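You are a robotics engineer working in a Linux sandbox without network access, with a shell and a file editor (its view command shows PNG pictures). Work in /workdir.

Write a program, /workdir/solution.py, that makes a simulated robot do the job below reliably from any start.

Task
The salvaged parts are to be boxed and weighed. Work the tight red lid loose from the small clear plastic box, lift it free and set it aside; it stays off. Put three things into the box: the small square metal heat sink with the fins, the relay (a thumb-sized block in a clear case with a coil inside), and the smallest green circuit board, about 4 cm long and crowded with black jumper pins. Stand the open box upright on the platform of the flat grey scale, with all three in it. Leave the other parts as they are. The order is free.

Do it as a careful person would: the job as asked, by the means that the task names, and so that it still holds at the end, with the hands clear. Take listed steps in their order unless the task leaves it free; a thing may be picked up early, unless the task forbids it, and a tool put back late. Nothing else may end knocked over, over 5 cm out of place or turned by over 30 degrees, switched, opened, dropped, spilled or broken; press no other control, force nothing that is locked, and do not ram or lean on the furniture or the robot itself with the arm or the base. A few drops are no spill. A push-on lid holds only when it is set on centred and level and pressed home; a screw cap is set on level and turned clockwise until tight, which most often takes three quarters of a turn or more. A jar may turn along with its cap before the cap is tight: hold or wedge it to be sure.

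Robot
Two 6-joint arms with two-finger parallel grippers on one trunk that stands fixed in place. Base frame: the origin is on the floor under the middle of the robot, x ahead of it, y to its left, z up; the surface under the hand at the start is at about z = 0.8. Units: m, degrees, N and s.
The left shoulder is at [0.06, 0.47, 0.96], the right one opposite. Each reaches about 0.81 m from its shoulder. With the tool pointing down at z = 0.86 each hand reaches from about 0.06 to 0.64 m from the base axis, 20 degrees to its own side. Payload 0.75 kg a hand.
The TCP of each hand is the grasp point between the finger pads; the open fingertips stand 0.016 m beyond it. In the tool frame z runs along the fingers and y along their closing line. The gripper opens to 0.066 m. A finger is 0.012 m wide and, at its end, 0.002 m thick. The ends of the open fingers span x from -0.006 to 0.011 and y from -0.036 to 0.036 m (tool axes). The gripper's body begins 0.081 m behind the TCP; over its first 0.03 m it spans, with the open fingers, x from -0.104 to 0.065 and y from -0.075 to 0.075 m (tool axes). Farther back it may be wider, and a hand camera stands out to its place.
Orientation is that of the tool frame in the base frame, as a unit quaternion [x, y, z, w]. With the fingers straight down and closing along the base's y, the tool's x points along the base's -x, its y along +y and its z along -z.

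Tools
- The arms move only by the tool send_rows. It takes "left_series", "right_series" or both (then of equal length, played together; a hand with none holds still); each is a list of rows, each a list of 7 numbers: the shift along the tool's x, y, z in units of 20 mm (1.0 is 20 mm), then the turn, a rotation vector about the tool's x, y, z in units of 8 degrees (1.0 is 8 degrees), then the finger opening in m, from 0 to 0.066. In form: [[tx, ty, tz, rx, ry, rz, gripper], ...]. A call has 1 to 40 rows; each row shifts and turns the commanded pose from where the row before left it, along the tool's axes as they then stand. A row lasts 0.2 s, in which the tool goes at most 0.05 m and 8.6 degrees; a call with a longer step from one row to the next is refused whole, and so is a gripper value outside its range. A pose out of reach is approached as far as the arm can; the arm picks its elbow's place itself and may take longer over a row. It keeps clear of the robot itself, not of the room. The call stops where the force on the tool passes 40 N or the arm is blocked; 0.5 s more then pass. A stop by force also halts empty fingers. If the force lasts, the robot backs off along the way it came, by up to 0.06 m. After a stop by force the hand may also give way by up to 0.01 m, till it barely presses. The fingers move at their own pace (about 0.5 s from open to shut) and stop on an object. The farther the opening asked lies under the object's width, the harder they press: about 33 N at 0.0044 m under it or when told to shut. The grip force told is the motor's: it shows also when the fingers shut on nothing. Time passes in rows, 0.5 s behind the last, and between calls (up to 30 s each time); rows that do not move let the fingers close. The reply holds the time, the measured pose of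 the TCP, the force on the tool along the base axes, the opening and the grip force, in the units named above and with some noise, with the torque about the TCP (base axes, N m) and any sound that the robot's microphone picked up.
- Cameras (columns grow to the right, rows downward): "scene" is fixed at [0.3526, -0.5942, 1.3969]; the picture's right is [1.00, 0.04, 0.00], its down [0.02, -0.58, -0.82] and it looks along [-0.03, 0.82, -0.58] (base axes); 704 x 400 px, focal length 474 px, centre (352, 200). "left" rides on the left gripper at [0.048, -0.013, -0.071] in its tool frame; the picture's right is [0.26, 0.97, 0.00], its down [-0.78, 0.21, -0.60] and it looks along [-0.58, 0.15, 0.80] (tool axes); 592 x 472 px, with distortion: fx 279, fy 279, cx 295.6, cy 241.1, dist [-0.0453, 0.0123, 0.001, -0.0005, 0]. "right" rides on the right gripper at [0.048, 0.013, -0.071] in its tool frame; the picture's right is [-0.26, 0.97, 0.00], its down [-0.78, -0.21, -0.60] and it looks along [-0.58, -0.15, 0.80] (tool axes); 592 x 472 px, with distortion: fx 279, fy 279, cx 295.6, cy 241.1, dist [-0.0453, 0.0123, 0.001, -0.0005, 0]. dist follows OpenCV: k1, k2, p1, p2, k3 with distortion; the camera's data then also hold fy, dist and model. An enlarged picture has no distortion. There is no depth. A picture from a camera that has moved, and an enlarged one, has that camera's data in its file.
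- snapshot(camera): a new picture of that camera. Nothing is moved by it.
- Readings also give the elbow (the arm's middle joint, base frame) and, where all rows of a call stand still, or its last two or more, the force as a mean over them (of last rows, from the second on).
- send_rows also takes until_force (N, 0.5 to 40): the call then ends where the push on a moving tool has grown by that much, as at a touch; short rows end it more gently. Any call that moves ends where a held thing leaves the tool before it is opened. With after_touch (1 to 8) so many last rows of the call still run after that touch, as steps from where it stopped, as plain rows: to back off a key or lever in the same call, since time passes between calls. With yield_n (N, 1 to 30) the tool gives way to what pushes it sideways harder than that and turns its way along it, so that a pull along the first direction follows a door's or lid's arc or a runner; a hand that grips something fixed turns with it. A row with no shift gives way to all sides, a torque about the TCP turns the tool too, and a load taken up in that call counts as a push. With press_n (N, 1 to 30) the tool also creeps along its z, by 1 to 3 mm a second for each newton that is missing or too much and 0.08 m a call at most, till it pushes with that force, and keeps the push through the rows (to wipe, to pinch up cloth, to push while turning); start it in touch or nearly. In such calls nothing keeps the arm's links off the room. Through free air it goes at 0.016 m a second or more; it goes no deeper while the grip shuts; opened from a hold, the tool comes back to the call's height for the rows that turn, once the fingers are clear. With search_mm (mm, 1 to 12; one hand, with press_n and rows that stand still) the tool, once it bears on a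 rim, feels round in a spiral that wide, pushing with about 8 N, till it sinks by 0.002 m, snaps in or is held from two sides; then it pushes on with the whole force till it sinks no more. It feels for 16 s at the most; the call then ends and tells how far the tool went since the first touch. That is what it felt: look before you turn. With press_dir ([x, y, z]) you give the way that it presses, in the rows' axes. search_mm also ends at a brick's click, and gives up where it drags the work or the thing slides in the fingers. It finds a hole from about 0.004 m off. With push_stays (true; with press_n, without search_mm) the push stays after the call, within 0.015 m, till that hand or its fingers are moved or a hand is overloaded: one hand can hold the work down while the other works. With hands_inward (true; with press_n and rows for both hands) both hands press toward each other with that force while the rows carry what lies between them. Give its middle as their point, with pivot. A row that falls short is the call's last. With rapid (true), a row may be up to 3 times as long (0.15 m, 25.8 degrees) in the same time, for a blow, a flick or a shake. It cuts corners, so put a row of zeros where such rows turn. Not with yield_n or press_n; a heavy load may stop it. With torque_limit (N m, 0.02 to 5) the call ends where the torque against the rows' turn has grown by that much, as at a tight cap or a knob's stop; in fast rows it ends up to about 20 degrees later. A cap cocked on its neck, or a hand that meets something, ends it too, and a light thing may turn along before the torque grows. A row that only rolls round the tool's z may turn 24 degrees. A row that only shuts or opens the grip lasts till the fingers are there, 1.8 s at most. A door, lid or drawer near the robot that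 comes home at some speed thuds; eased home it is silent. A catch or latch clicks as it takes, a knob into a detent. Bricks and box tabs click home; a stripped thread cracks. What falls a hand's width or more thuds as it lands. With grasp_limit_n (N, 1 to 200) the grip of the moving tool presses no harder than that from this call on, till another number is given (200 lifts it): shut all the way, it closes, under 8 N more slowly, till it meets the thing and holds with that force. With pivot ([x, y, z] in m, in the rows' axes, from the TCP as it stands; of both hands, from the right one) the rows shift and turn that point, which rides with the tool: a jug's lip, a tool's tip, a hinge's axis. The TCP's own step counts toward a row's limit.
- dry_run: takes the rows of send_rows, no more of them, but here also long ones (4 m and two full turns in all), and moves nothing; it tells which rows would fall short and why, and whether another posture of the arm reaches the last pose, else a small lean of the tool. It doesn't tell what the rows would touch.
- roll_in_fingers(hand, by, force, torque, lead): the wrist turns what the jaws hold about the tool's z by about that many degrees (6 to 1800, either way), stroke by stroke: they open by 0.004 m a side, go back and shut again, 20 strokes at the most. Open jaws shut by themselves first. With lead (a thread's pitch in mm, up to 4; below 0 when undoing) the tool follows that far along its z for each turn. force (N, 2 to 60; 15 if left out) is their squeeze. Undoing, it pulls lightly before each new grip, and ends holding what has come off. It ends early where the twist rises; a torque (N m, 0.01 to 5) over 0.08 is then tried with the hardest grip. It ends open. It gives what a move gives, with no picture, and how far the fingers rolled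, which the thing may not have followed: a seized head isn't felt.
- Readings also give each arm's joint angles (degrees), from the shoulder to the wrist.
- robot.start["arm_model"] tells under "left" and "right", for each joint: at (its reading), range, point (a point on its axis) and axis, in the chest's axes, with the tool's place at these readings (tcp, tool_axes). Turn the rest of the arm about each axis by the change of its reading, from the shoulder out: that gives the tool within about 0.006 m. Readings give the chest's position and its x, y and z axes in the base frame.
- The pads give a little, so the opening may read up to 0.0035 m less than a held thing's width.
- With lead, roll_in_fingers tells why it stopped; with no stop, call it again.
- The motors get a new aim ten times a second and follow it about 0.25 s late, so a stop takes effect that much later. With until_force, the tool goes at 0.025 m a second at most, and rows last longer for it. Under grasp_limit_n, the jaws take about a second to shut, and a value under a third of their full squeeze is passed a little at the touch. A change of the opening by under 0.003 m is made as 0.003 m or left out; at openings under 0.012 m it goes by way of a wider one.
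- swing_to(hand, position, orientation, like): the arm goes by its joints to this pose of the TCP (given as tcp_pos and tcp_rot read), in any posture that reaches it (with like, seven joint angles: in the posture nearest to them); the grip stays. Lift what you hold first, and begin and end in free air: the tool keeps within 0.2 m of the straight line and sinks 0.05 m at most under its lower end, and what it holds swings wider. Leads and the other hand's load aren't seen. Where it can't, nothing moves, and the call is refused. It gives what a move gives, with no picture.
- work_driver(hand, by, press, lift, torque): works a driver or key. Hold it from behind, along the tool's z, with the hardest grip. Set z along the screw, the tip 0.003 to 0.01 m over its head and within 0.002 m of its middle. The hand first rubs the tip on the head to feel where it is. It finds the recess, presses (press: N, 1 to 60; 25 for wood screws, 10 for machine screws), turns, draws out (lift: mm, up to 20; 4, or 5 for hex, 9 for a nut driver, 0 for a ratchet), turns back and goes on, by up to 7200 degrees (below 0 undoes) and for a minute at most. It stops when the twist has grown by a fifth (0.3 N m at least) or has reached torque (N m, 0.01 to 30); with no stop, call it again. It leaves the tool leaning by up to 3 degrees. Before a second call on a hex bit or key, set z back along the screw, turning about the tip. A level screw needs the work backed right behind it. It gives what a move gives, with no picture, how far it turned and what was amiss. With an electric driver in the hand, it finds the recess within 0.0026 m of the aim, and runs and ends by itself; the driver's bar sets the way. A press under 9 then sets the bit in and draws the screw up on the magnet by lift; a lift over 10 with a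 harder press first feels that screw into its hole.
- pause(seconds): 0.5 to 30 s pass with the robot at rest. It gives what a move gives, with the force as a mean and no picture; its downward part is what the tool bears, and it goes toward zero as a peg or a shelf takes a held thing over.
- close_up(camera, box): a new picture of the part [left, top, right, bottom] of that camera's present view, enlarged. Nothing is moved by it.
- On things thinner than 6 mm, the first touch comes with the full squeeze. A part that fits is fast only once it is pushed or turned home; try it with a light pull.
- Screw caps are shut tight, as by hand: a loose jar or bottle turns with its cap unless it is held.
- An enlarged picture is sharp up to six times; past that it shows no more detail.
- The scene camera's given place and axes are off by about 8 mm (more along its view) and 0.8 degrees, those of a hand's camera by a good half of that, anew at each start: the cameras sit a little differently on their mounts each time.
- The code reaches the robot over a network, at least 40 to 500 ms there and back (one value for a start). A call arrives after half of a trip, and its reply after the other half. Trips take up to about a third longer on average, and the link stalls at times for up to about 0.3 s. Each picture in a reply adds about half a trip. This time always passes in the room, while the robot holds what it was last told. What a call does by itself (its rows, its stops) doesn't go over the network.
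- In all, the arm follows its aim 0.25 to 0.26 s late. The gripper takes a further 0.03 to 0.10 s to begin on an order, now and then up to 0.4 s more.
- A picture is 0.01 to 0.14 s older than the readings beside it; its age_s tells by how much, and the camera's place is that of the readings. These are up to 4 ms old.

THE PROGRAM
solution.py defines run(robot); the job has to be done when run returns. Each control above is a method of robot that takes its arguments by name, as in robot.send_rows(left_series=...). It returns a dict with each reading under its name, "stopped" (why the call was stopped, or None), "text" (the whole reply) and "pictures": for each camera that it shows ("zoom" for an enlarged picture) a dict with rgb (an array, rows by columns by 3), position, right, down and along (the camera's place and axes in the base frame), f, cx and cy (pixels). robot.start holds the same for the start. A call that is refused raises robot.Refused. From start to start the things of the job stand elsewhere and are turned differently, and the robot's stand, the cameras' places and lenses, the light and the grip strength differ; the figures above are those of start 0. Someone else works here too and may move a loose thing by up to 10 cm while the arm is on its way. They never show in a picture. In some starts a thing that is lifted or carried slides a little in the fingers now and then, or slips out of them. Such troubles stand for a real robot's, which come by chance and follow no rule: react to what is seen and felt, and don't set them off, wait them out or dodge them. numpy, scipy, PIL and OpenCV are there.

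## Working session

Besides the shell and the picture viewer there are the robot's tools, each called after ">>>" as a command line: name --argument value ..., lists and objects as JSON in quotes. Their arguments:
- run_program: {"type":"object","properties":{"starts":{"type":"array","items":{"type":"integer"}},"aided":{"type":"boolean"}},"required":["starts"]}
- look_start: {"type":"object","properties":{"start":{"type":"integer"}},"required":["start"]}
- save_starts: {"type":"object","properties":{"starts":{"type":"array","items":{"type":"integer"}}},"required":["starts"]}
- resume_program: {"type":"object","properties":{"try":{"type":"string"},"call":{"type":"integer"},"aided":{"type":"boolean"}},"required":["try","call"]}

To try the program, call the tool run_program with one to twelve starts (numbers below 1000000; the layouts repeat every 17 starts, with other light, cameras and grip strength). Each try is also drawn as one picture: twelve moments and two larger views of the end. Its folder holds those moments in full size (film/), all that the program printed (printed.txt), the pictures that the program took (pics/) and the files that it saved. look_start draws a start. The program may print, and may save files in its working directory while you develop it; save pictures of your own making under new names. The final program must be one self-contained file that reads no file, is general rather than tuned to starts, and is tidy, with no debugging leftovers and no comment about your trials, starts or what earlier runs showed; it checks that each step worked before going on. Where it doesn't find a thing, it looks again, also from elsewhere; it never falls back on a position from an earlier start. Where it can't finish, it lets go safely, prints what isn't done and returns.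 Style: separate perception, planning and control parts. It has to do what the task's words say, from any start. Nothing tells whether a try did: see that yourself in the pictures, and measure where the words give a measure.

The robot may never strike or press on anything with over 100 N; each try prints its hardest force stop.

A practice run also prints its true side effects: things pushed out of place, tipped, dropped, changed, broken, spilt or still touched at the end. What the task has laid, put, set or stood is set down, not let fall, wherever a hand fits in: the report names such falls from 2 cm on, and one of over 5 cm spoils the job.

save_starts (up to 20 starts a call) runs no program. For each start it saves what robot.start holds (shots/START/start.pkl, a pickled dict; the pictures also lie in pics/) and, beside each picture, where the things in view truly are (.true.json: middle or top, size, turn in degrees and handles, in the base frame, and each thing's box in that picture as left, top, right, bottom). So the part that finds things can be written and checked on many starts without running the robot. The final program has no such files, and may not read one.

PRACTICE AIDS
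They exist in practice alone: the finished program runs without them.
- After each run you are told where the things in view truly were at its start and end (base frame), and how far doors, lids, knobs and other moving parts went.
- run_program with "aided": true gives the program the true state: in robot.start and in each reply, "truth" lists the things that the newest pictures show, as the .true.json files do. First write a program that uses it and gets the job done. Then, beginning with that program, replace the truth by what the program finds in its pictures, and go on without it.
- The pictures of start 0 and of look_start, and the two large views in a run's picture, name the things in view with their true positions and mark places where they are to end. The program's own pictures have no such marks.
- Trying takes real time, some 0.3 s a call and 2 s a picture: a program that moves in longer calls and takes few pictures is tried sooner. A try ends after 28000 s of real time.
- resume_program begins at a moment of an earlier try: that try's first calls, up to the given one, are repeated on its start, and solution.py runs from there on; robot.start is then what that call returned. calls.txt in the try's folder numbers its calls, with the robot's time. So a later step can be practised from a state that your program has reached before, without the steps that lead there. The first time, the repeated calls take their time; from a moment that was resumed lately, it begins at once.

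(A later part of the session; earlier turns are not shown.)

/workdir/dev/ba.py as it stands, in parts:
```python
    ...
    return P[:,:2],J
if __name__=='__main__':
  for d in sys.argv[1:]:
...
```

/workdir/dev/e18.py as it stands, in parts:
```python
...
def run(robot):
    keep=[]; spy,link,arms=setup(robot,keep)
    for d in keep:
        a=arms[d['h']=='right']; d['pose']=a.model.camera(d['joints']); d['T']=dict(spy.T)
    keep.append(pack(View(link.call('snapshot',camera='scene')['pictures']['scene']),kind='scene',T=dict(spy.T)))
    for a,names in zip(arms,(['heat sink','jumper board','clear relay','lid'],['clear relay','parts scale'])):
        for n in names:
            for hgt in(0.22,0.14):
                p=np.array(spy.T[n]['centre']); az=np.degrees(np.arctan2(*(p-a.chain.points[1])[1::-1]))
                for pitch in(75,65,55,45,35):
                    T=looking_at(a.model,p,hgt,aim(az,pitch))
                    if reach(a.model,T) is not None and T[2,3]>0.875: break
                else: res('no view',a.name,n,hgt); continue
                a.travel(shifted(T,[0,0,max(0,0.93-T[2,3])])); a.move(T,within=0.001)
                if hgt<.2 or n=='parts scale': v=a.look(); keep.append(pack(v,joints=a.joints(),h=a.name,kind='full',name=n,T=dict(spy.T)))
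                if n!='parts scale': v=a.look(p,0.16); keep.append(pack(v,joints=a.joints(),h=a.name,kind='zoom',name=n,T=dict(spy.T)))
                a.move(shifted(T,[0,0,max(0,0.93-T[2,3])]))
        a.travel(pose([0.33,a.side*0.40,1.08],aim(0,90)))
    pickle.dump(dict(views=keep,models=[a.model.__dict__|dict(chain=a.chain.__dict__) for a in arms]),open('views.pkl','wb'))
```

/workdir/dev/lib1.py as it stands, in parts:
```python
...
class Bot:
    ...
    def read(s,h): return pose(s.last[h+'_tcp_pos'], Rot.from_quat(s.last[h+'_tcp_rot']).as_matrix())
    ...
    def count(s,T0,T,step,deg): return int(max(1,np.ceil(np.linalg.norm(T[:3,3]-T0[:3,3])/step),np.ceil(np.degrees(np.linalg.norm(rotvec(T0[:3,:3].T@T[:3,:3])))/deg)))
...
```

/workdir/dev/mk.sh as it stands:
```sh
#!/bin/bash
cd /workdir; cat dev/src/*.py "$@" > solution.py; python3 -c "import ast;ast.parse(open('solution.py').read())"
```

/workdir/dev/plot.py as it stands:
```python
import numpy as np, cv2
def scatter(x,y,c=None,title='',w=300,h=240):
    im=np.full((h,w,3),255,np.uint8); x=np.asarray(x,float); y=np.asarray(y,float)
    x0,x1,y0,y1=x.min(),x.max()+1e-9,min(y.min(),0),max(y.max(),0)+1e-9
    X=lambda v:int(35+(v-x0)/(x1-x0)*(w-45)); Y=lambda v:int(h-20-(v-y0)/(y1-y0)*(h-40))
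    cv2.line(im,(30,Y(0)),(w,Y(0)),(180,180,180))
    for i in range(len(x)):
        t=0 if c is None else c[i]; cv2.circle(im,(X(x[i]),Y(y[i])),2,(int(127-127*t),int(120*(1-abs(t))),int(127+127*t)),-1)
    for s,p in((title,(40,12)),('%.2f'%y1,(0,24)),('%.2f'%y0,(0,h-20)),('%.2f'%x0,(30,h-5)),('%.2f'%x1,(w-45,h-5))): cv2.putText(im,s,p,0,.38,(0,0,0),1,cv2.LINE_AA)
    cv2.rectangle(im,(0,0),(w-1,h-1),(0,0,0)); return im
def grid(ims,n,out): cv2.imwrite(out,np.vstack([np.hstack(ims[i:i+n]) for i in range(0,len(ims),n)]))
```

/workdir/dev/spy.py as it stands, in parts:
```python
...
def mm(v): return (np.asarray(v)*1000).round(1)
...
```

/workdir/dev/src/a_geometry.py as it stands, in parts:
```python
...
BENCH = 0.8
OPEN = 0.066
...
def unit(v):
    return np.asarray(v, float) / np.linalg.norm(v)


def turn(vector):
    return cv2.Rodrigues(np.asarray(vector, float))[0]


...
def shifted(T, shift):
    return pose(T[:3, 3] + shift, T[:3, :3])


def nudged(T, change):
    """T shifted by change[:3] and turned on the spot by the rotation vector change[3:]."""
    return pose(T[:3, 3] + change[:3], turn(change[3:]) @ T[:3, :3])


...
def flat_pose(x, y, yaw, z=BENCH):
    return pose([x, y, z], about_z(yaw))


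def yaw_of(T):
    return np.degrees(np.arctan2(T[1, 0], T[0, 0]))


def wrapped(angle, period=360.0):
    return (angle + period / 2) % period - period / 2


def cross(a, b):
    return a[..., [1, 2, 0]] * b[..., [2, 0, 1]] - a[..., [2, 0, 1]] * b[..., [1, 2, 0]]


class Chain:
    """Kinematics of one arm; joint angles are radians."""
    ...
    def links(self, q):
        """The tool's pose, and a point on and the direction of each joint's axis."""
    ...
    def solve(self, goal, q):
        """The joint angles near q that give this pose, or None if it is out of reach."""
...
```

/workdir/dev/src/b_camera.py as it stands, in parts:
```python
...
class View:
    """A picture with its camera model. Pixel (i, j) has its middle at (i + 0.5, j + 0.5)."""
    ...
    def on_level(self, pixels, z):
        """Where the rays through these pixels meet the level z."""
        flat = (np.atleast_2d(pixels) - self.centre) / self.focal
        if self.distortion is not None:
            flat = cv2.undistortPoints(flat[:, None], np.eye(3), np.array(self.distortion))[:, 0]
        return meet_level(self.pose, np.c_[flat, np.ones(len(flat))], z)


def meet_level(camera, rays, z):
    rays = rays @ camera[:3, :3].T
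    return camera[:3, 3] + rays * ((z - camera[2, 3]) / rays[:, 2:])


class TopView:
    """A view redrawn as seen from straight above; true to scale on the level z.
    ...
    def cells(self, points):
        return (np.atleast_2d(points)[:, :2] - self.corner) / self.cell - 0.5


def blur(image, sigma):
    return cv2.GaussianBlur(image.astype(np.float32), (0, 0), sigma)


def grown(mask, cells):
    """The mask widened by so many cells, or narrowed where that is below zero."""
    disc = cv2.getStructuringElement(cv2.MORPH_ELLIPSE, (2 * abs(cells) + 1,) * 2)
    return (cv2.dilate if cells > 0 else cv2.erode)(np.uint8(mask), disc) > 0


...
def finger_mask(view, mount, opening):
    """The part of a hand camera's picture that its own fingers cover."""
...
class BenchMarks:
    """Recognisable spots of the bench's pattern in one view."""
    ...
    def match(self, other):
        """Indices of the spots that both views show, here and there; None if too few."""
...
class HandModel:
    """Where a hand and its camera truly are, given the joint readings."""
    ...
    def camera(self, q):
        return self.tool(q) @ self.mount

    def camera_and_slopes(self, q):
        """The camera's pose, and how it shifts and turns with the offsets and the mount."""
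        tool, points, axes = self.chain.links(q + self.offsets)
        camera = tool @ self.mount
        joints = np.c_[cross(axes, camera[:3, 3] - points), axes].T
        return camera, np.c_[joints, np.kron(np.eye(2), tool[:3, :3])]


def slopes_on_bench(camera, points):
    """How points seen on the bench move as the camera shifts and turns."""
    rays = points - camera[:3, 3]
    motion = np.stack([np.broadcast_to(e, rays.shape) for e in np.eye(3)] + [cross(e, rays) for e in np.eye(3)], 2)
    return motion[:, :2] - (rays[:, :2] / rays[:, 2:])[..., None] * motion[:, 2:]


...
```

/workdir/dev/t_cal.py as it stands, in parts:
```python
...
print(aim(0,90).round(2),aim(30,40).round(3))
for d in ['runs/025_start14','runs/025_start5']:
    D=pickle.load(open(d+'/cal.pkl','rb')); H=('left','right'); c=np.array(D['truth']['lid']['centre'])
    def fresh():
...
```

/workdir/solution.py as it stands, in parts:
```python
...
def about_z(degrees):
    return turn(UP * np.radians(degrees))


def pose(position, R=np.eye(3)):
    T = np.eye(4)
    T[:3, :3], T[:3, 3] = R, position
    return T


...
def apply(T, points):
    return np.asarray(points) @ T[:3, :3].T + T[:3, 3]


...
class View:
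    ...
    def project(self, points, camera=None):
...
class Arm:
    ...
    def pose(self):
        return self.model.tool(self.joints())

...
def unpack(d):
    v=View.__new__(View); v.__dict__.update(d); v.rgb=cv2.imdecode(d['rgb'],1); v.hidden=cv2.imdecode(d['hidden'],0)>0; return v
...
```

```bash
cd /workdir; cat runs/027_start*/res.txt; grep err runs/027_start14/log.txt | awk '{$1="";printf "%s;",$0}' | tr -s ' ' | cut -c1-2600; echo; cat > dev/vw.py <<'EOF'
import sys
exec(open('/workdir/solution.py').read())
def load(d): return [unpack(x) for x in pickle.load(open(d+'/views.pkl','rb'))['views']]
def gam(im,g=.7): return np.uint8(255*(np.clip(im,0,255)/255.)**g)
def sheet(ims,n,out,s=1.0):
    h=max(i.shape[0] for i in ims); w=max(i.shape[1] for i in ims); ims=[cv2.copyMakeBorder(i,0,h-i.shape[0],0,w-i.shape[1],0) for i in ims]
    ims+=[ims[0]*0]*(-len(ims)%n); im=np.vstack([np.hstack(ims[i:i+n]) for i in range(0,len(ims),n)])
    cv2.imwrite(out,cv2.resize(im,None,fx=s,fy=s,interpolation=cv2.INTER_AREA)[...,::-1])
def corners(t):
    T=pose(t['centre'],about_z(t['yaw'])); return apply(T,np.array(list(itertools.product((-.5,.5),repeat=3)))*t['size'])
def drawbox(im,v,t,col=(255,0,255)):
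    uv=v.project(corners(t))-.5
    for a,b in itertools.combinations(range(8),2):
        if bin(a^b).count('1')==1: cv2.line(im,np.int32(uv[a]*16),np.int32(uv[b]*16),col,1,cv2.LINE_AA,4)
EOF
cat > dev/t1.py <<'EOF'
exec(open('dev/vw.py').read())
ims=[]
for d in('runs/027_start14','runs/027_start5'):
    for v in load(d):
        if v.kind=='zoom' and v.name!='lid':
            im=gam(v.rgb,.8)
            if len(ims)%2==0: drawbox(im,v,v.T[v.name])
            ims.append(im)
sheet(ims[:6]+ims[12:16]+ims[6:8],3,'dev/a.png',.85)
EOF
python3 dev/t1.py
```

```text
mount left [ 4.1 -1.  -0.7  0.   0.  -0.2]
mount right [ 6.8  2.2 -6.3  0.   0.6  0.2]
cal [np.int64(8), np.int64(8)] [ 1.3  0.   0.  -1.3 -1.6  1.2] [-0.2 -0.9  0.3  0.  -0.   0. ]
cal [np.int64(8), np.int64(8)] [-0.1  0.   0.4 -1.6  1.3  1.7] [-0.7 -0.1 -0.4  0.2  0.2 -0. ]
mount left [-4.5  2.7 10.  -0.   0.1 -0.5]
mount right [-4.3 -0.3 -1.6  0.5  0.2 -0. ]
cal [np.int64(8), np.int64(8)] [ 0.2  0.  -0.2  0.5 -1.   0.4] [ 0.5  0.7  1.3  0.4 -0.1 -0. ]
cal [np.int64(8), np.int64(8)] [ 2.1  0.3 -0.5 -6.4 -0.9  0.9] [-1.2  0.6  0.8  0.1  0.1 -0. ]
 [ 1.9 0.3 -1. 0.4 -0. 0.1]; [-0.2 -2.7 0.7 -0.4 0.1 -0. ]; [ 1.9 3. -3.4 -0.6 0.4 0.2]; [ 1.5 0.9 1.6 0.5 -0.1 -0.4]; [-2.4 0.4 -1.4 0.2 0. -0.3]; [ 0.9 -0.7 -1.6 -0.1 -0.3 0.3]; [1. 1.1 2.5 0.4 0.1 0. ]; [-1.9 0.6 -0.3 -0.2 0.6 -0.1]; [ 0.3 0.1 -0.5 0.1 -0.4 0.2]; [-1.7 -0.3 -0.5 -0.2 -0. -0.4]; [ 0.8 -1.4 -0.5 -0.1 0.1 0.2]; [ 1.1 0.7 1.5 0.1 -0.1 0.1]; [ 1.1 -1.6 0.9 0.1 0.1 -0.3]; [-2. -1. -1.6 -0.4 0.1 -0.1]; [ 1.1 -0.2 0.3 0.1 -0.3 0.1]; [-0.6 0.7 -1.2 0.4 0.1 0. ]; [-0.6 -0.3 0.4 -0.3 -0.2 0.2]; [0. 1.1 1.2 0.3 0. 0. ]; [-1.2 -1.8 -2.2 -0.3 0.4 0.1]; [-0.7 0.5 0.4 -0.1 -0.4 -0.3]; [ 1.5 -0.3 1.1 0.2 0.2 -0.2]; [ 0.7 -0.2 -0.8 -0.1 -0.2 0.2]; [ 0.2 -0.3 -0.5 0.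 -0. 0.3]; [ 0.2 0.5 -1.2 0.2 -0.1 -0.2]; [-1. 0.8 -1.4 0.2 0.6 0.1]; [ 0.5 -0.1 2.8 -0.2 -0.6 0.2]; [ 0.7 -1.2 2.3 -0.4 -0.4 -0.3]; [-0.9 1.7 -2.7 0.5 0.3 0.2]; [-3. -0.7 0.5 -0. 0.2 -0.2]; [ 2.4 0.1 1.6 -0.1 -0. 0.1]; [ 0.1 0.2 -1.3 -0.1 0.1 0.1]; [ 0.7 0.5 -0.4 0.3 -0.3 -0. ]; [-0. -1.2 0.2 0. 0.1 -0.2]; [ 1.1 2.5 -0.4 -0.2 -0.2 0.3]; [ 0.4 -1.5 -0.5 0.1 0.1 -0.2]; [-2. -0.1 0.3 0.2 0. -0.2]; [ 0.5 -1.3 0.3 -0.3 -0.1 -0.1]; [ 1.2 0.8 -0.1 -0. 0.2 0.3]; [ 0. -0.4 -0.5 0.2 0. 0.2]; [-1. 0.9 0.5 -0.2 -0.1 -0.3]; [ 1.5 0.1 1.3 0.2 -0.1 0.3]; [ 0.2 -0. -1.4 0.1 0.1 0.1]; [-1.1 -0.3 1.4 -0.3 -0.2 -0.3]; [-0.3 -0.8 -0.3 -0. 0.3 0. ]; [ 0.1 0.1 -0.6 -0. -0.1 -0. ]; [-1.9 0.4 0.3 0.2 -0.2 0.1]; [ 1.3 -0.1 -0.8 -0.1 0. -0.2]; [-1.1 -0.7 0.9 0.3 0. 0.1]; [-0. 0. 1.8 -0.1 -0.2 0.1]; [ 0.9 1. -1.1 -0.5 0.1 -0.4]; [-0.1 -0.1 -0.3 0.3 0. 0.3]; [ 0.4 -0.7 -0.5 0.2 0.2 -0.1]; [ 1.1 -0.9 1. -0.4 -0. 0.1]; [ 1.3 0.6 -0.8 -0. -0.1 0.4]; [-1.7 2.2 -0.7 0.2 0.2 -0.1]; [ 0.6 -1.4 0.7 -0. -0.1 -0.2]; [-1.2 0.7 -0.8 -0.2 0. 0.4]; [ 0.9 1.1 0.5 0.1 -0.5 -0.2]; [-2.1 -1.1 -0.2 -0.1 0.3 -0.2]; [ 0.4 -0.7 -0.1 0.2 -0.1 0. ]; [ 1.2 0.6 0.5 0.1 -0.1 0.1]; [-1.6 0.2 1.4 0. 0.2 -0.4]; [ 1.8 -0.2 0.4 -0.1 -0.3 0.5]; [-0.7 0.9 -2.8 0.1 0.2 -0.2]; [-0.5 0.3 -1.3 0. 0.4 0.1]; [ 2. -0.3 4.1 -0.3 -0.5 0. ]; [-0.6 -0.3 -2.3 -0.1 0.1 0.1]; [ 0.7 -2.4 1.6 0.1 -0.1 -0.6]; [ 0.2 0.9 0.5 0.4 0.2 -0.1]; [ 0.5 -0.2 -2. -0.4 -0.2 0.3]; [-0.8 0.6 3.1 0.1 0.4 -0.2]; [-0.2 0.6 1.6 0.1 -0.3 0.3]; [-1. -1.1 -3.1 -0.3 0.1 0. ]; [ 0.5 0.7 -1. 0.1 0.1 -0.3]; [ 1.2 -1. 1.4 -0. 0. 0.1]; [-0.1 0.1 -1.3 0.1 0. -0.2]; [ 0.4 0.2 1.3 -0.1 -0. 0.1]; [-2. -1.2 0.9 0.1 -0.1 0.3]; [ 0. 0.9 -0.7 0.2 0.1 -0.1]; [ 0.5 0.1 0.7 -0.2 -0.1 -0. ]; [ 0.3 -0.2 -2.6 0.3 -0.2 0. ]; [ 0.5 -0.9 0.9 -0.1 0. -0.1]; [-0.8 1.5 1.6 0.2 0. -0.2]; [-0.5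 -0.1 -2. -0.2 0. 0.4]; [ 0.6 -0.8 0.4 -0.2 0. -0.4]; [-0.5 -0.1 1.6 0.2 -0.3 0.1]; [-0.3 1.3 -1.8 0.1 0.5 0.4]; [ 0.7 -0.6 
```

View /workdir/dev/a.png

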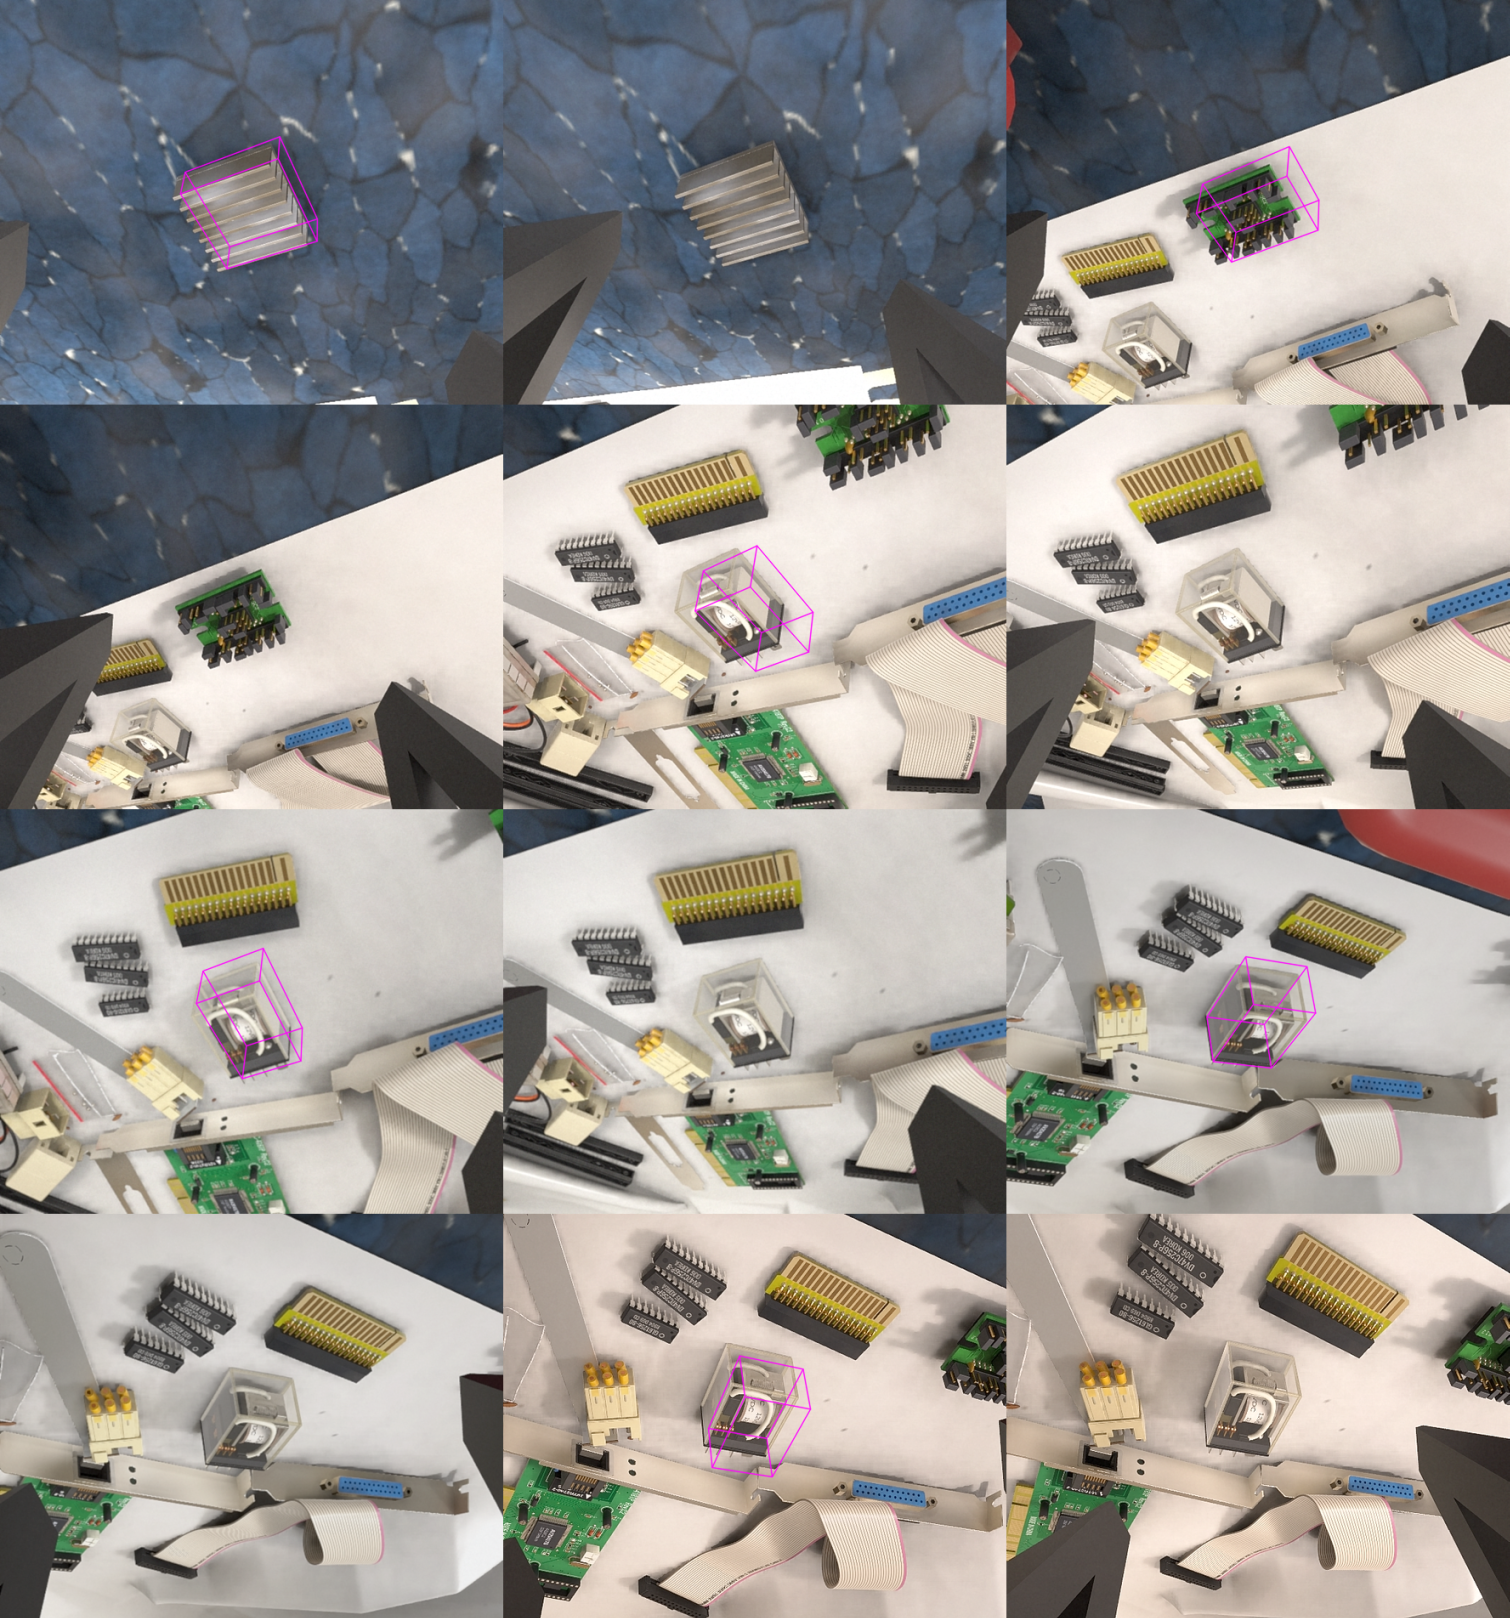

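```bash
cd /workdir; cat > dev/t2.py <<'EOF'
exec(open('dev/vw.py').read())
ims=[]
for d in('runs/027_start14','runs/027_start5'):
    V=[v for v in load(d) if v.kind=='zoom' and v.name=='clear relay']
    t=V[0].T['edge connector adapter']; ref=None
    for v in V:
        top=TopView(v,t['centre'],0.04,0.8035,0.00025); im=gam(top.rgb,.8).copy()
        cv2.polylines(im,[np.int32(top.cells(corners(t)[[0,2,6,4]]))],True,(255,0,255))
        for k in range(0,320,40): cv2.line(im,(k,0),(k,319),(0,200,255),1); cv2.line(im,(0,k),(319,k),(0,200,255),1)
        cv2.putText(im,v.h,(5,15),0,.5,(255,0,0)); ims.append(im)
sheet(ims,4,'dev/a.png')
EOF
python3 dev/t2.py
```

```text
(no output)
```

View /workdir/dev/a.png

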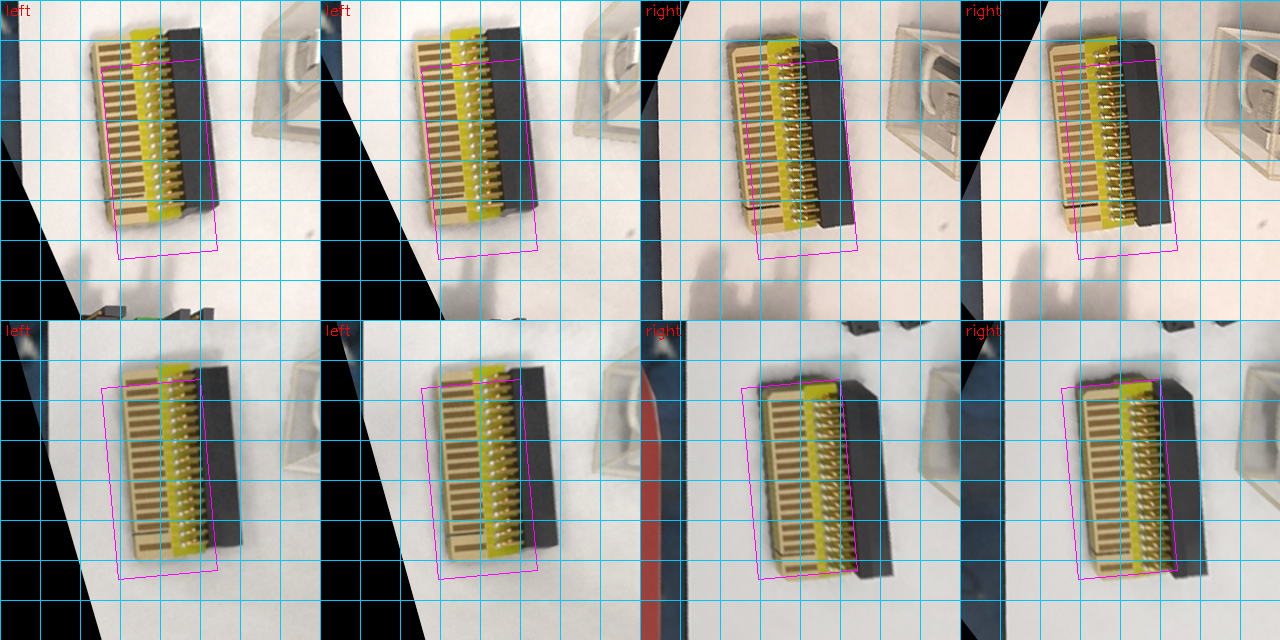

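```bash
cd /workdir; cat > dev/t3.py <<'EOF'
import sys,pickle,time
exec(open('dev/vw.py').read())
def cal2(models,shots,pairs,base_sd,mount_spread=(0.003,0.005)):
    mounts=[m.mount for m in models]; N=24+12+3
    spread=np.r_[np.tile(np.r_[np.radians([2,2,2,4,3,3]),np.repeat(mount_spread,3)],2),np.tile(base_sd[:6],2),base_sd[6:]]; state=np.zeros(N); O=np.array([.4,0,.8])
    for scale in(30,10,5,2,1,1,1,1):
        normal,gradient=np.diag(spread**-2.),state/spread**2; cams=[]; cost=0; n=0
        for k,q,_ in shots:
            C,S=models[k].camera_and_slopes(q); F=np.zeros((6,N)); F[:,12*k:12*k+12]=S; b=state[24+6*k:30+6*k]; o=models[k].chain.points[1]
            C=pose(o+b[:3],turn(b[3:]))@pose(-o)@C; g=state[36:]; C=pose(O+[0,0,g[0]],turn([g[1],g[2],0]))@pose(-O)@C
            def blk(o):
                B=np.eye(6); B[:3,3:]=np.array([np.cross(e,C[:3,3]-o) for e in np.eye(3)]).T; return B
            F[:,24+6*k:30+6*k]=blk(o); F[:,36:]=blk(O)[:,2:5]; cams.append((C,F))
        for a,b,here,there in pairs:
            ends=[meet_level(cams[k][0],shots[k][2].rays[i],BENCH) for k,i in((a,here),(b,there))]; noise=np.hypot(shots[a][2].grain[here],shots[b][2].grain[there])
            e=(ends[0]-ends[1])[:,:2]/noise[:,None]; sl=slopes_on_bench(cams[a][0],sum(ends)/2)@cams[a][1]-slopes_on_bench(cams[b][0],sum(ends)/2)@cams[b][1]
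            w=1/np.sqrt(1+(e**2).sum(1)/scale**2); J=(sl*(w/noise)[:,None,None]).reshape(-1,N); normal+=J.T@J; gradient+=J.T@(e*w[:,None]).ravel(); cost+=np.minimum((e**2).sum(1),2).sum(); n+=len(e)
        state=state-np.linalg.solve(normal,gradient)
        for m,mt,v in zip(models,mounts,state[:24].reshape(2,12)): m.offsets,m.mount=v[:6],nudged(mt,v[6:])
    u=np.array([1000]*3+[57.3]*3)
    print(' rms %.3f'%np.sqrt(cost/n),'mount',(state[6:12]*u).round(1),(state[18:24]*u).round(1),'\n    base',(state[24:30]*u).round(2),(state[30:36]*u).round(2),'glob',(state[36:]*u[2:5]).round(2))
for d in ['runs/025_start14','runs/025_start5']:
    D=pickle.load(open(d+'/cal.pkl','rb')); H=('left','right'); c=np.array(D['truth']['lid']['centre'])
    def fresh():
        M=[HandModel(Chain(D['model'][h],pose(D['chest'])),D['nom'][h]) for h in H]
        for m,h in zip(M,H): m.mount=shifted(D['mount'][h],[-.002,0,-.001])
        return M
    M=fresh(); shots=[]
    for w in D['views']:
        k=H.index(w['h']); v=View(dict(w['pic'],rgb=cv2.imdecode(w['png'],1))); q=(M[k].chain.solve(w['T'],np.radians(w['q']))+np.radians(w['q']))/2
        v.pose=M[k].camera(q); v.hidden=finger_mask(v,M[k].mount,OPEN); shots.append((k,q,BenchMarks(v,c+[0,(.1,-.05)[k],0])))
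    pairs=[(a,b,*m) for a,b in itertools.combinations(range(60),2) if (m:=shots[a][2].match(shots[b][2]))]
    z=1e-6; print(d)
    for sd in([z]*9,[z]*6+[.01,z,z],[z]*6+[.01]*3,[.003,.003,.003,.005,.005,z]+[.01]*3): cal2(fresh(),shots,pairs,np.array(sd))
EOF
python3 dev/t3.py
```

```text
runs/025_start14
 rms 0.566 mount [ 0.4 -0.2  0.3  0.1 -0.2 -0. ] [ 0.2  1.  -0.6  0.2  0.1  0. ] 
    base [-0. -0. -0. -0. -0. -0.] [ 0.  0.  0.  0. -0. -0.] glob [ 0. -0. -0.]
 rms 0.565 mount [ 0.4 -0.2  0.3  0.1 -0.2 -0. ] [ 0.2  1.  -0.6  0.2  0.1  0. ] 
    base [-0. -0. -0.  0. -0. -0.] [ 0.  0.  0.  0. -0. -0.] glob [ 0.18 -0.   -0.  ]
 rms 0.548 mount [ 0.1 -0.1  0.2  0.1 -0.1 -0. ] [ 0.1  0.9 -0.4  0.2  0.1  0. ] 
    base [ 0. -0.  0. -0.  0.  0.] [-0.  0. -0.  0. -0. -0.] glob [ 1.51 -0.11 -0.31]
 rms 0.497 mount [ 0.4  0.4  0.2  0.2 -0.1 -0. ] [-0.4  0.4 -0.7  0.1  0.3  0. ] 
    base [ 3.78 -1.85 -0.06 -0.08  0.25 -0.  ] [-3.78  1.85  0.27  0.11 -0.39  0.  ] glob [ 2.33  0.04 -0.49]
runs/025_start5
 rms 0.650 mount [ 0.1 -0.4  0.3  0.2 -0.1 -0. ] [-0.2  0.   0.   0.1  0.1  0. ] 
    base [ 0. -0. -0. -0. -0. -0.] [-0.  0. -0.  0.  0.  0.] glob [-0.  0. -0.]
 rms 0.645 mount [ 0.1 -0.4  0.1  0.1 -0.1 -0. ] [-0.3 -0.  -0.2  0.1  0.1  0. ] 
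    base [ 0. -0.  0. -0. -0. -0.] [-0.  0. -0.  0.  0.  0.] glob [-1.15  0.   -0.  ]
 rms 0.640 mount [ 0.3 -0.3  0.2  0.2 -0.1 -0. ] [-0.4 -0.  -0.4  0.1  0.1  0. ] 
    base [ 0. -0.  0. -0. -0.  0.] [-0.  0. -0.  0.  0.  0.] glob [-1.46  0.12  0.01]
 rms 0.580 mount [-0.   0.2 -0.2  0.2  0.  -0. ] [ 0.  -0.8 -0.6 -0.1 -0.   0. ] 
    base [ 0.72 -3.12  0.76  0.06 -0.25  0.  ] [-0.72  3.12 -0.8  -0.21  0.23 -0.  ] glob [-0.35 -0.15 -0.11]
```

```bash
cd /workdir; cat > dev/t4.py <<'EOF'
import sys,pickle,time
exec(open('dev/vw.py').read())
def build(d):
    D=pickle.load(open(d+'/cal.pkl','rb')); H=('left','right'); c=np.array(D['truth']['lid']['centre'])
    M=[HandModel(Chain(D['model'][h],pose(D['chest'])),shifted(D['mount'][h],[-.002,0,-.001])) for h in H]; shots=[]; sn=[]
    for w in D['views']:
        k=H.index(w['h']); v=View(dict(w['pic'],rgb=cv2.imdecode(w['png'],1))); q=(M[k].chain.solve(w['T'],np.radians(w['q']))+np.radians(w['q']))/2
        v.pose=M[k].camera(q); v.hidden=finger_mask(v,M[k].mount,OPEN); shots.append((k,q,BenchMarks(v,c+[0,(.1,-.05)[k],0])))
    pairs=[(a,b,*m) for a,b in itertools.combinations(range(60),2) if (m:=shots[a][2].match(shots[b][2]))]
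    return M,shots,pairs
G=dict(bias=np.radians([2,2,2,4,3,3]),mount=[.002]*3+[.004]*3,xy=[.005]*2,z=[.003],tilt=[.005]*2,length=[.002]*3,flex=[.01,.01,.1,.1],gain=[.01]*6,side=[.002]*2,skew=[.005]*4)
def slopes(m,q):
    C,S=m.camera_and_slopes(q); T,p,a=m.chain.links(q); rot=lambda ax,o:np.r_[np.cross(ax,C[:3,3]-o),ax]; sh=lambda v:np.r_[unit(v),0,0,0]; I=np.eye(3); L=m.chain.load(q)
    return C,dict(bias=S[:,:6],mount=S[:,6:],xy=np.eye(6)[:,:2],z=np.eye(6)[:,2:3],tilt=np.c_[rot(I[0],p[1]),rot(I[1],p[1])],length=np.c_[sh(p[2]-p[1]),sh(p[4]-p[2]),sh(np.cross(a[1],I[2]))],
        flex=S[:,1:5]*L[1:5],gain=S[:,:6]*(q-np.radians([55,20,85,0,70,0])),side=np.c_[sh(a[1]),sh(a[4])],skew=np.c_[rot(np.cross(a[1],I[2]),p[1]),rot(unit(p[2]-p[1]),p[2]),rot(np.cross(a[3],a[4]),p[4]),rot(np.cross(a[4],a[5]),p[4])])
def fit(M,shots,pairs,use,free=None,train=None):
    sd=np.concatenate([G[u] for u in use]); n=len(sd); N=2*n; spread=np.tile(sd,2)
    if free: spread=np.r_[spread,np.tile(free,len(shots))]; N=len(spread)
    state=np.zeros(N); nb=0
    for scale in(30,10,5,2,1,1,1):
        normal,gradient=np.diag(spread**-2.),state/spread**2; cams=[]; cost=[]
        for i,(k,q,_) in enumerate(shots):
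            x=state[n*k:n*k+n]; M[k].offsets=x[:6]; C,S=slopes(M[k],q); F=np.zeros((6,N)); F[:,n*k:n*k+n]=np.hstack([S[u] for u in use])
            if free: F[:,2*n+6*i:2*n+6*i+6]=np.eye(6)
            y=state.copy(); y[n*k:n*k+6]=0; cams.append((nudged(C,F@y),F))
        for a,b,here,there in pairs:
            ends=[meet_level(cams[k][0],shots[k][2].rays[i],BENCH) for k,i in((a,here),(b,there))]; noise=np.hypot(shots[a][2].grain[here],shots[b][2].grain[there])
            e=(ends[0]-ends[1])[:,:2]/noise[:,None]; cost.append(np.minimum((e**2).sum(1),4))
            if train is not None and not(a in train and b in train): continue
            w=1/np.sqrt(1+(e**2).sum(1)/scale**2); J=(np.concatenate([slopes_on_bench(cams[a][0],sum(ends)/2),-slopes_on_bench(cams[b][0],sum(ends)/2)],2)*(w/noise)[:,None,None]).reshape(-1,12); F=np.vstack([cams[a][1],cams[b][1]])
            normal+=F.T@(J.T@J)@F; gradient+=F.T@(J.T@(e*w[:,None]).ravel())
        state=state-np.linalg.solve(normal,gradient)
    return np.sqrt(np.concatenate(cost).mean()),state[:2*n].reshape(2,n),cams
if __name__=='__main__':
  for d in ['runs/025_start14','runs/025_start5']:
    M,shots,pairs=build(d); B=['bias','mount']; print(d,'floor %.3f'%fit(M,shots,pairs,B+['xy'],[.003]*3+[.01]*3)[0])
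    for ex in([],['xy'],['xy','z'],['xy','tilt'],['xy','length'],['xy','flex'],['xy','gain'],['xy','side'],['xy','skew'],list(G)[2:]):
        r,x,_=fit(M,shots,pairs,B+ex); print('%.3f'%r,ex,*[(v[12:]*1000).round(1) for v in x] if len(ex)<3 else [])
EOF
python3 dev/t4.py
```

```text
runs/025_start14 floor 0.293
0.567 [] [] []
0.545 ['xy'] [-1.  -1.5] [1.  1.5]
0.540 ['xy', 'z'] [-2.8 -1.6  0.1] [2.8 1.6 1.6]
0.499 ['xy', 'tilt'] [ 5.  -2.   0.1 -3.7] [ -5.    2.    0.9 -14. ]
0.533 ['xy', 'length'] [-8.1 -2.   0.4 -0.1  0. ] [ 8.1  2.  -0.3 -1.5  0.2]
0.524 ['xy', 'flex'] [  1.3  -1.8  -0.8   2.    3.7 -24.6] [ -1.3   1.8  -0.2  10.8 -11.6 -41.9]
0.524 ['xy', 'gain'] [-0.4 -1.3  5.9  6.2  3.8 -1.2  1.8  0.3] [ 0.4  1.3 -1.1  2.8  3.3  3.   3.1 -0.2]
0.535 ['xy', 'side'] [-0.6 -1.1 -0.6  0. ] [0.6 1.1 1.6 0.2]
0.526 ['xy', 'skew'] [ 1.6 -1.1 -0.3 -0.6 -0.3 -0.8] [-1.6  1.1 -3.   1.  -1.6 -5.1]
0.465 ['xy', 'z', 'tilt', 'length', 'flex', 'gain', 'side', 'skew']
runs/025_start5 floor 0.334
0.657 [] [] []
0.599 ['xy'] [ 3.4 -2.8] [-3.4  2.8]
0.595 ['xy', 'z'] [ 1.8 -2.6  0.2] [-1.8  2.6 -1.8]
0.587 ['xy', 'tilt'] [ 0.6 -3.3  0.8 -3.2] [-0.6  3.3 -7.2  3. ]
0.592 ['xy', 'length'] [ 5.3 -0.3  2.5  1.6 -1. ] [-5.3  0.3  1.3  2.2 -1.6]
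0.590 ['xy', 'flex'] [  8.9  -2.7  -2.4  -0.5 -15.9 -26.2] [-8.9  2.7 -2.4 -3.2 23.3  1.2]
0.571 ['xy', 'gain'] [17.6 -1.4  3.2  7.2  7.8  1.   4.4  0.9] [-17.6   1.4  -1.2   0.6   3.4  -0.8   0.9  -0.5]
0.595 ['xy', 'side'] [ 6.8 -2.7  0.3 -0.5] [-6.8  2.7  0.9 -0.2]
0.577 ['xy', 'skew'] [-1.8 -2.5 -1.9  0.9 -2.5 -4.3] [ 1.8  2.5 -0.9  4.4 -2.8 -2.5]
0.527 ['xy', 'z', 'tilt', 'length', 'flex', 'gain', 'side', 'skew']
```

```bash
cd /workdir; cat > dev/t5.py <<'EOF'
import json,sys,numpy as np
from plot import *
np.set_printoptions(precision=3,suppress=True)
L=[json.loads(l) for d in sys.argv[1:] for l in open(d+'/track.txt')]
A={k:np.array([l[k] for l in L]) for k in L[0] if k!='h'}
E=np.degrees(A['q']-A['g']); D=np.degrees(A['g']-A['q0']); ims=[]
for small in(0,1):
  for j in range(6):
    m=(np.abs(D).max(1)<1.5)==small; s=A['s'][m,j]; rev=(A['s0'][m,j]!=s)*2-1
    ims.append(scatter(np.log10(np.abs(D[m,j])+.01),(E[m,j]*s),rev,f'j{j} overshoot vs log|dq| small={small}',250,230))
    print(small,j,'same %.2f+-%.2f'%((E[m,j]*s)[rev<0].mean(),(E[m,j]*s)[rev<0].std()),'rev %.2f+-%.2f'%((E[m,j]*s)[rev>0].mean(),(E[m,j]*s)[rev>0].std()),'need %.2f'%np.sqrt((D[m,j]**2).mean()))
grid(ims,6,'dev/a.png')
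EOF
python3 dev/t5.py runs/027_start*
```

```text
0 0 same -0.00+-0.19 rev -0.07+-0.19 need 21.89
0 1 same 0.00+-0.19 rev 0.03+-0.25 need 24.41
0 2 same -0.01+-0.44 rev -0.05+-0.32 need 27.29
0 3 same 0.06+-0.28 rev -0.08+-0.30 need 16.89
0 4 same -0.05+-0.36 rev -0.04+-0.29 need 28.39
0 5 same 0.11+-0.34 rev -0.00+-0.31 need 37.23
1 0 same 0.07+-0.09 rev 0.03+-0.12 need 0.15
1 1 same 0.17+-0.12 rev 0.04+-0.20 need 0.21
1 2 same 0.19+-0.24 rev 0.12+-0.31 need 0.34
1 3 same 0.18+-0.22 rev 0.10+-0.22 need 0.25
1 4 same 0.22+-0.19 rev 0.06+-0.25 need 0.32
1 5 same 0.25+-0.20 rev 0.13+-0.24 need 0.30
```

View /workdir/dev/a.png

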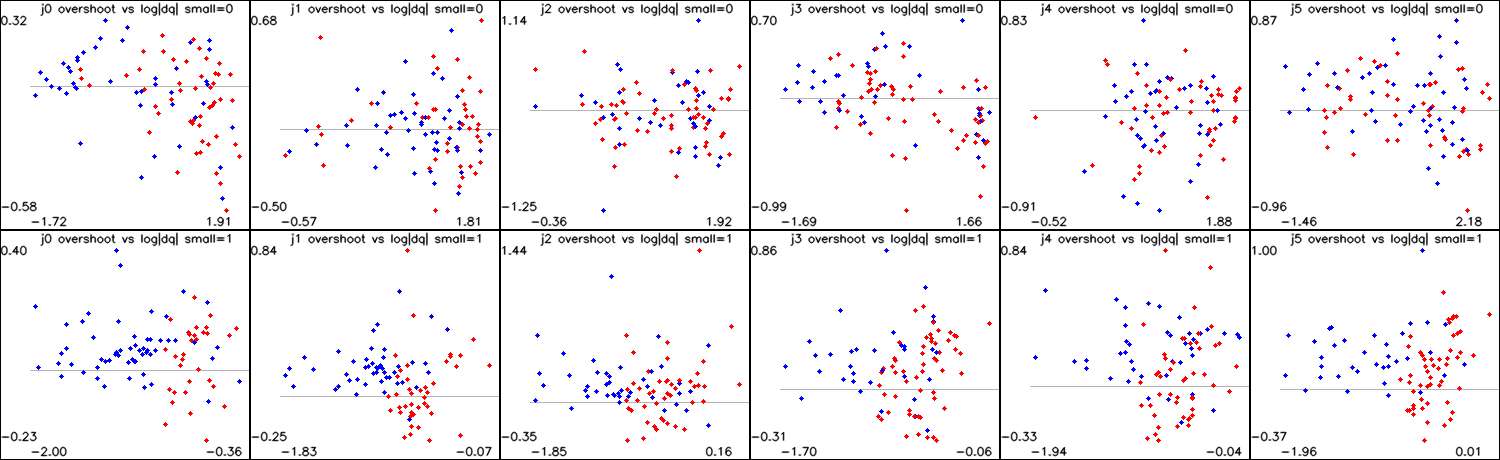

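```bash
cd /workdir; cat > dev/src/c_things.py <<'EOF'
# ======================================================================================
# Perception: the things of the job
# ======================================================================================

def rounded_outline(half_x, half_y, radius, z, steps=6):
    angles = np.concatenate([np.linspace(0, np.pi / 2, steps + 1) + k * np.pi / 2 for k in range(4)])
    corners = np.repeat([[1, 1], [-1, 1], [-1, -1], [1, -1]], steps + 1, 0) * [half_x - radius, half_y - radius]
    return np.c_[corners + radius * np.c_[np.cos(angles), np.sin(angles)], np.full(len(angles), z)]


def block(xs, ys, zs):
    return np.array(list(itertools.product(xs, ys, zs)), float)


# Shapes are lists of convex pieces in a frame on the bench under the thing's middle.
# The box and its lid are long along y; the lid has a flap at either end.
LID = [np.vstack([rounded_outline(0.045 - inset, 0.065 - inset, 0.0294 - inset, z) for inset, z in
                  [(0, 0.043), (0, 0.0576), (0.0009, 0.0593), (0.0029, 0.06)]])]
LID += [block((-0.025, 0.025), (end * 0.0631, end * 0.0651), (0.0335, 0.0545)) for end in (-1, 1)]


def outside_by(points, corners):
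    """How far each point lies outside the convex hull of the corners; below zero inside."""
    hull = corners[cv2.convexHull(np.float32(corners), returnPoints=False)[:, 0]]
    run = np.roll(hull, -1, 0) - hull
    normals = np.c_[run[:, 1], -run[:, 0]] / (np.linalg.norm(run, axis=1)[:, None] + 1e-9)
    return ((points[:, None] - hull) * normals).sum(2).max(1)


def fit_outline(view, mask, shape, guess, lift=1e-5):
    """Shift and turn a shape till its silhouette matches the mask's edge.

    `lift` is how far its height may be in doubt. Returns its pose and the share of the edge that fits.
    """
    edge = np.vstack(cv2.findContours(np.uint8(mask), cv2.RETR_EXTERNAL, cv2.CHAIN_APPROX_NONE)[0])[:, 0]
    free = ~np.pad(view.hidden[2:-2, 2:-2], 2, constant_values=True)
    edge = edge[free[edge[:, 1], edge[:, 0]]] + 0.5
    edge = edge[::1 + len(edge) // 250]
    if len(edge) < 20:
        return guess, 0.0
    per_metre = view.focal / np.linalg.norm(guess[:3, 3] - view.pose[:3, 3])

    def placed(change):
        return nudged(guess, np.r_[change[:3], 0, 0, change[3] * 20])

    def misfit(change):
        gaps = np.min([outside_by(edge, view.project(apply(placed(change), piece))) for piece in shape], 0)
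        return np.r_[(gaps + 0.45) / per_metre * 1000, change / [0.03, 0.03, lift, 0.03]]

    change = np.zeros(4)
    for scale in (8, 2, 0.6):
        change = least_squares(misfit, change, loss="cauchy", f_scale=scale, x_scale=0.003, max_nfev=20).x
    return placed(change), np.mean(abs(misfit(change)[:-4]) < 1.2 + 700 / per_metre)


def blobs(mask, least):
    """The mask's connected regions of at least so many cells, largest first."""
    count, labels, stats, _ = cv2.connectedComponentsWithStats(np.uint8(mask))
    return [labels == k for k in sorted(range(1, count), key=lambda k: -stats[k, 4]) if stats[k, 4] >= least]


def footprint(view, mask, z):
    """The pose (long side along y) and the size of the rectangle round a region, taken to lie at z."""
    edge = np.vstack(cv2.findContours(np.uint8(mask), cv2.RETR_EXTERNAL, cv2.CHAIN_APPROX_NONE)[0])[:, 0] + 0.5
    middle, size, angle = cv2.minAreaRect(np.float32(view.on_level(edge, z)[:, :2]))
    return flat_pose(*middle, wrapped(angle + 90 * (size[0] > size[1]), 180)), np.sort(size)


def red_mask(rgb):
    red, green, blue = np.moveaxis(blur(rgb, 0.8), 2, 0)
    redness = red - green - np.maximum(1.5 * (green - blue), blue - green)
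    core = grown(grown(redness > 0.2 * green + 4, -1), 1)
    return (redness > 0.42 * cv2.dilate(redness, np.ones((7, 7)))) & grown(core, 1) | grown(core, -2)


def find_lid(view, guess=None, lift=1e-5):
    """The pose of the box that the lid in this view sits on, or None."""
    for region in blobs(red_mask(view.rgb), 300)[:3]:
        rough, size = footprint(view, region, BENCH + 0.053)
        if 0.04 < size[0] < 0.16 and 0.08 < size[1] < 0.2:
            starts = [rough, rough @ flat_pose(0, 0, 90, 0)] + ([] if guess is None else [guess])
            found, share = max((fit_outline(view, region, LID, start, lift) for start in starts), key=lambda f: f[1])
            if share > 0.75:
                return upright_half_turn(found)
    return None


def upright_half_turn(T):
    """The same pose of a thing that looks alike from both ends, with its yaw within 90 degrees of zero."""
    return flat_pose(T[0, 3], T[1, 3], wrapped(yaw_of(T), 180), T[2, 3])


EOF
dev/mk.sh dev/spy.py dev/e18.py; cat > dev/t6.py <<'EOF'
exec(open('dev/vw.py').read())
for d in sys.argv[1:]:
    for v in load(d):
        if v.kind=='wall': continue
        t=time.time(); L=find_lid(v); L2=find_lid(v,lift=0.01); c=v.T['lid']['centre']
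        if L is not None: print(v.kind,getattr(v,'h',''),mm(L[:2,3]-c[:2]),round(yaw_of(L),1),'|',L2 is not None and mm(L2[:3,3]-[*c[:2],.8]),'%.1fs'%(time.time()-t))
EOF
python3 dev/t6.py runs/027_start14 runs/027_start5
```

```text
survey left [-2.3 -3.7] -0.7 | [-2.3 -3.5  0.1] 0.3s
survey left [-3.2 -5. ] -1.2 | [-3.1 -4.   1.5] 0.3s
survey left [-2.6 -4.6] -0.7 | [-1.9 -5.8 -0.8] 0.4s
survey left [-2.8 -5. ] -0.8 | [-2.8 -4.9  0.1] 0.2s
survey left [-2.5 -4.3] -0.2 | [-2.4 -4.4 -0.1] 0.4s
survey left [-3.8 -5.3] -2.1 | [-2.3 -5.5 -1.4] 0.3s
survey left [-2.4 -4.9] -0.8 | [ 0.2 -4.9 -1.5] 0.3s
survey left [-3.5 -5.2] -0.8 | [ 2.6 -7.3 -3.6] 0.3s
survey right [-3.8 -6.2] -1.4 | [-2.6 -3.8 -1.3] 0.3s
survey right [-2.9 -5.2] -0.3 | [-2.1 -4.4 -1.3] 0.3s
survey right [-3.4 -6. ] -1.6 | [-1.3 -4.3 -2.1] 0.3s
survey right [-1.6 -4.8] -0.6 | [-1.5 -4.8 -0.2] 0.3s
survey right [-4.1 -5.3] 0.9 | [-1.5 -4.3 -2.6] 0.2s
survey right [-3.1 -5.5] -0.7 | [-0.7 -5.9 -1.5] 0.3s
survey right [-2.3 -5.4] -0.9 | [-1.5 -4.7 -1.8] 0.4s
survey right [-2.1 -5.3] -1.3 | [-0.3 -4.5 -1.3] 0.3s
scene  [-0.5  3.6] -1.3 | [ -5.6  -4.3 -10.6] 0.3s
zoom left [-3.3 -5.2] -1.0 | [-2.9 -5.5 -0.8] 0.2s
full left [-3.9 -3.7] -1.2 | [-3.9 -3.7 -4.3] 0.4s
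zoom left [-3.8 -3.4] -1.1 | [-3.8 -3.4 -4.7] 0.4s
survey left [ 3.4 -0.6] -0.6 | [ 3.6 -3.1 -1.4] 0.3s
survey left [ 3.1 -1.2] -0.8 | [ 3.4 -2.7 -1.4] 0.3s
survey left [ 2.8 -1.2] 0.2 | [ 4.6 -4.8 -2.2] 0.3s
survey left [ 3.1 -0.8] 1.1 | [ 4.9 -2.  -1.8] 0.3s
survey left [ 2.5 -2.7] -0.9 | [ 4.5 -2.9 -2. ] 0.4s
survey left [ 4.1 -1.6] 0.6 | [ 4.2 -1.6 -0.1] 0.2s
survey left [ 4.5 -2.8] 0.8 | [ 9.9 -4.9 -3.2] 0.3s
survey left [ 3.4 -1.6] 0.8 | [ 6.2 -0.8 -1.7] 0.3s
survey right [ 5.5 -1.9] -0.2 | [ 4.9 -3.1  0.8] 0.3s
survey right [ 4.8 -2. ] -0.3 | [ 5.3 -1.5 -0.4] 0.3s
survey right [ 4.2 -1.3] 0.0 | [ 3.5 -2.2  1. ] 0.3s
survey right [ 3.6 -1.8] 0.2 | [ 3.4 -1.9  0.2] 0.3s
survey right [ 2.6 -0.8] 1.4 | [ 3.9 -0.8 -1.2] 0.4s
survey right [ 3.8 -0.8] 0.7 | [ 5.3 -0.2 -1. ] 0.4s
survey right [ 3.4 -2.3] 0.6 | [ 6.2 -1.2 -1.9] 0.2s
survey right [ 3.8 -1.5] 0.6 | [ 5.4 -1.4 -1.2] 0.3s
scene  [15.8 19. ] -0.9 | [ 13.1  11.5 -16.7] 0.3s
full left [ 3.8 -1.8] 0.9 | [1.2 0.1 1.1] 0.4s
zoom left [ 3.6 -2.2] 0.2 | [ 4.2 -2.6 -1.3] 0.3s
full left [ 3.1 -2.5] 0.1 | [ 3.4 -2.6 -1. ] 0.3s
zoom left [ 3.  -2.3] 0.1 | [ 3.3 -2.4 -1.4] 0.3s
full right [ 4.  -0.8] 0.1 | [ 4.5 -0.1 -0.9] 0.2s
full right [ 5.2 -0.1] -1.4 | [ 2.  -3.3  2.4] 0.3s
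```

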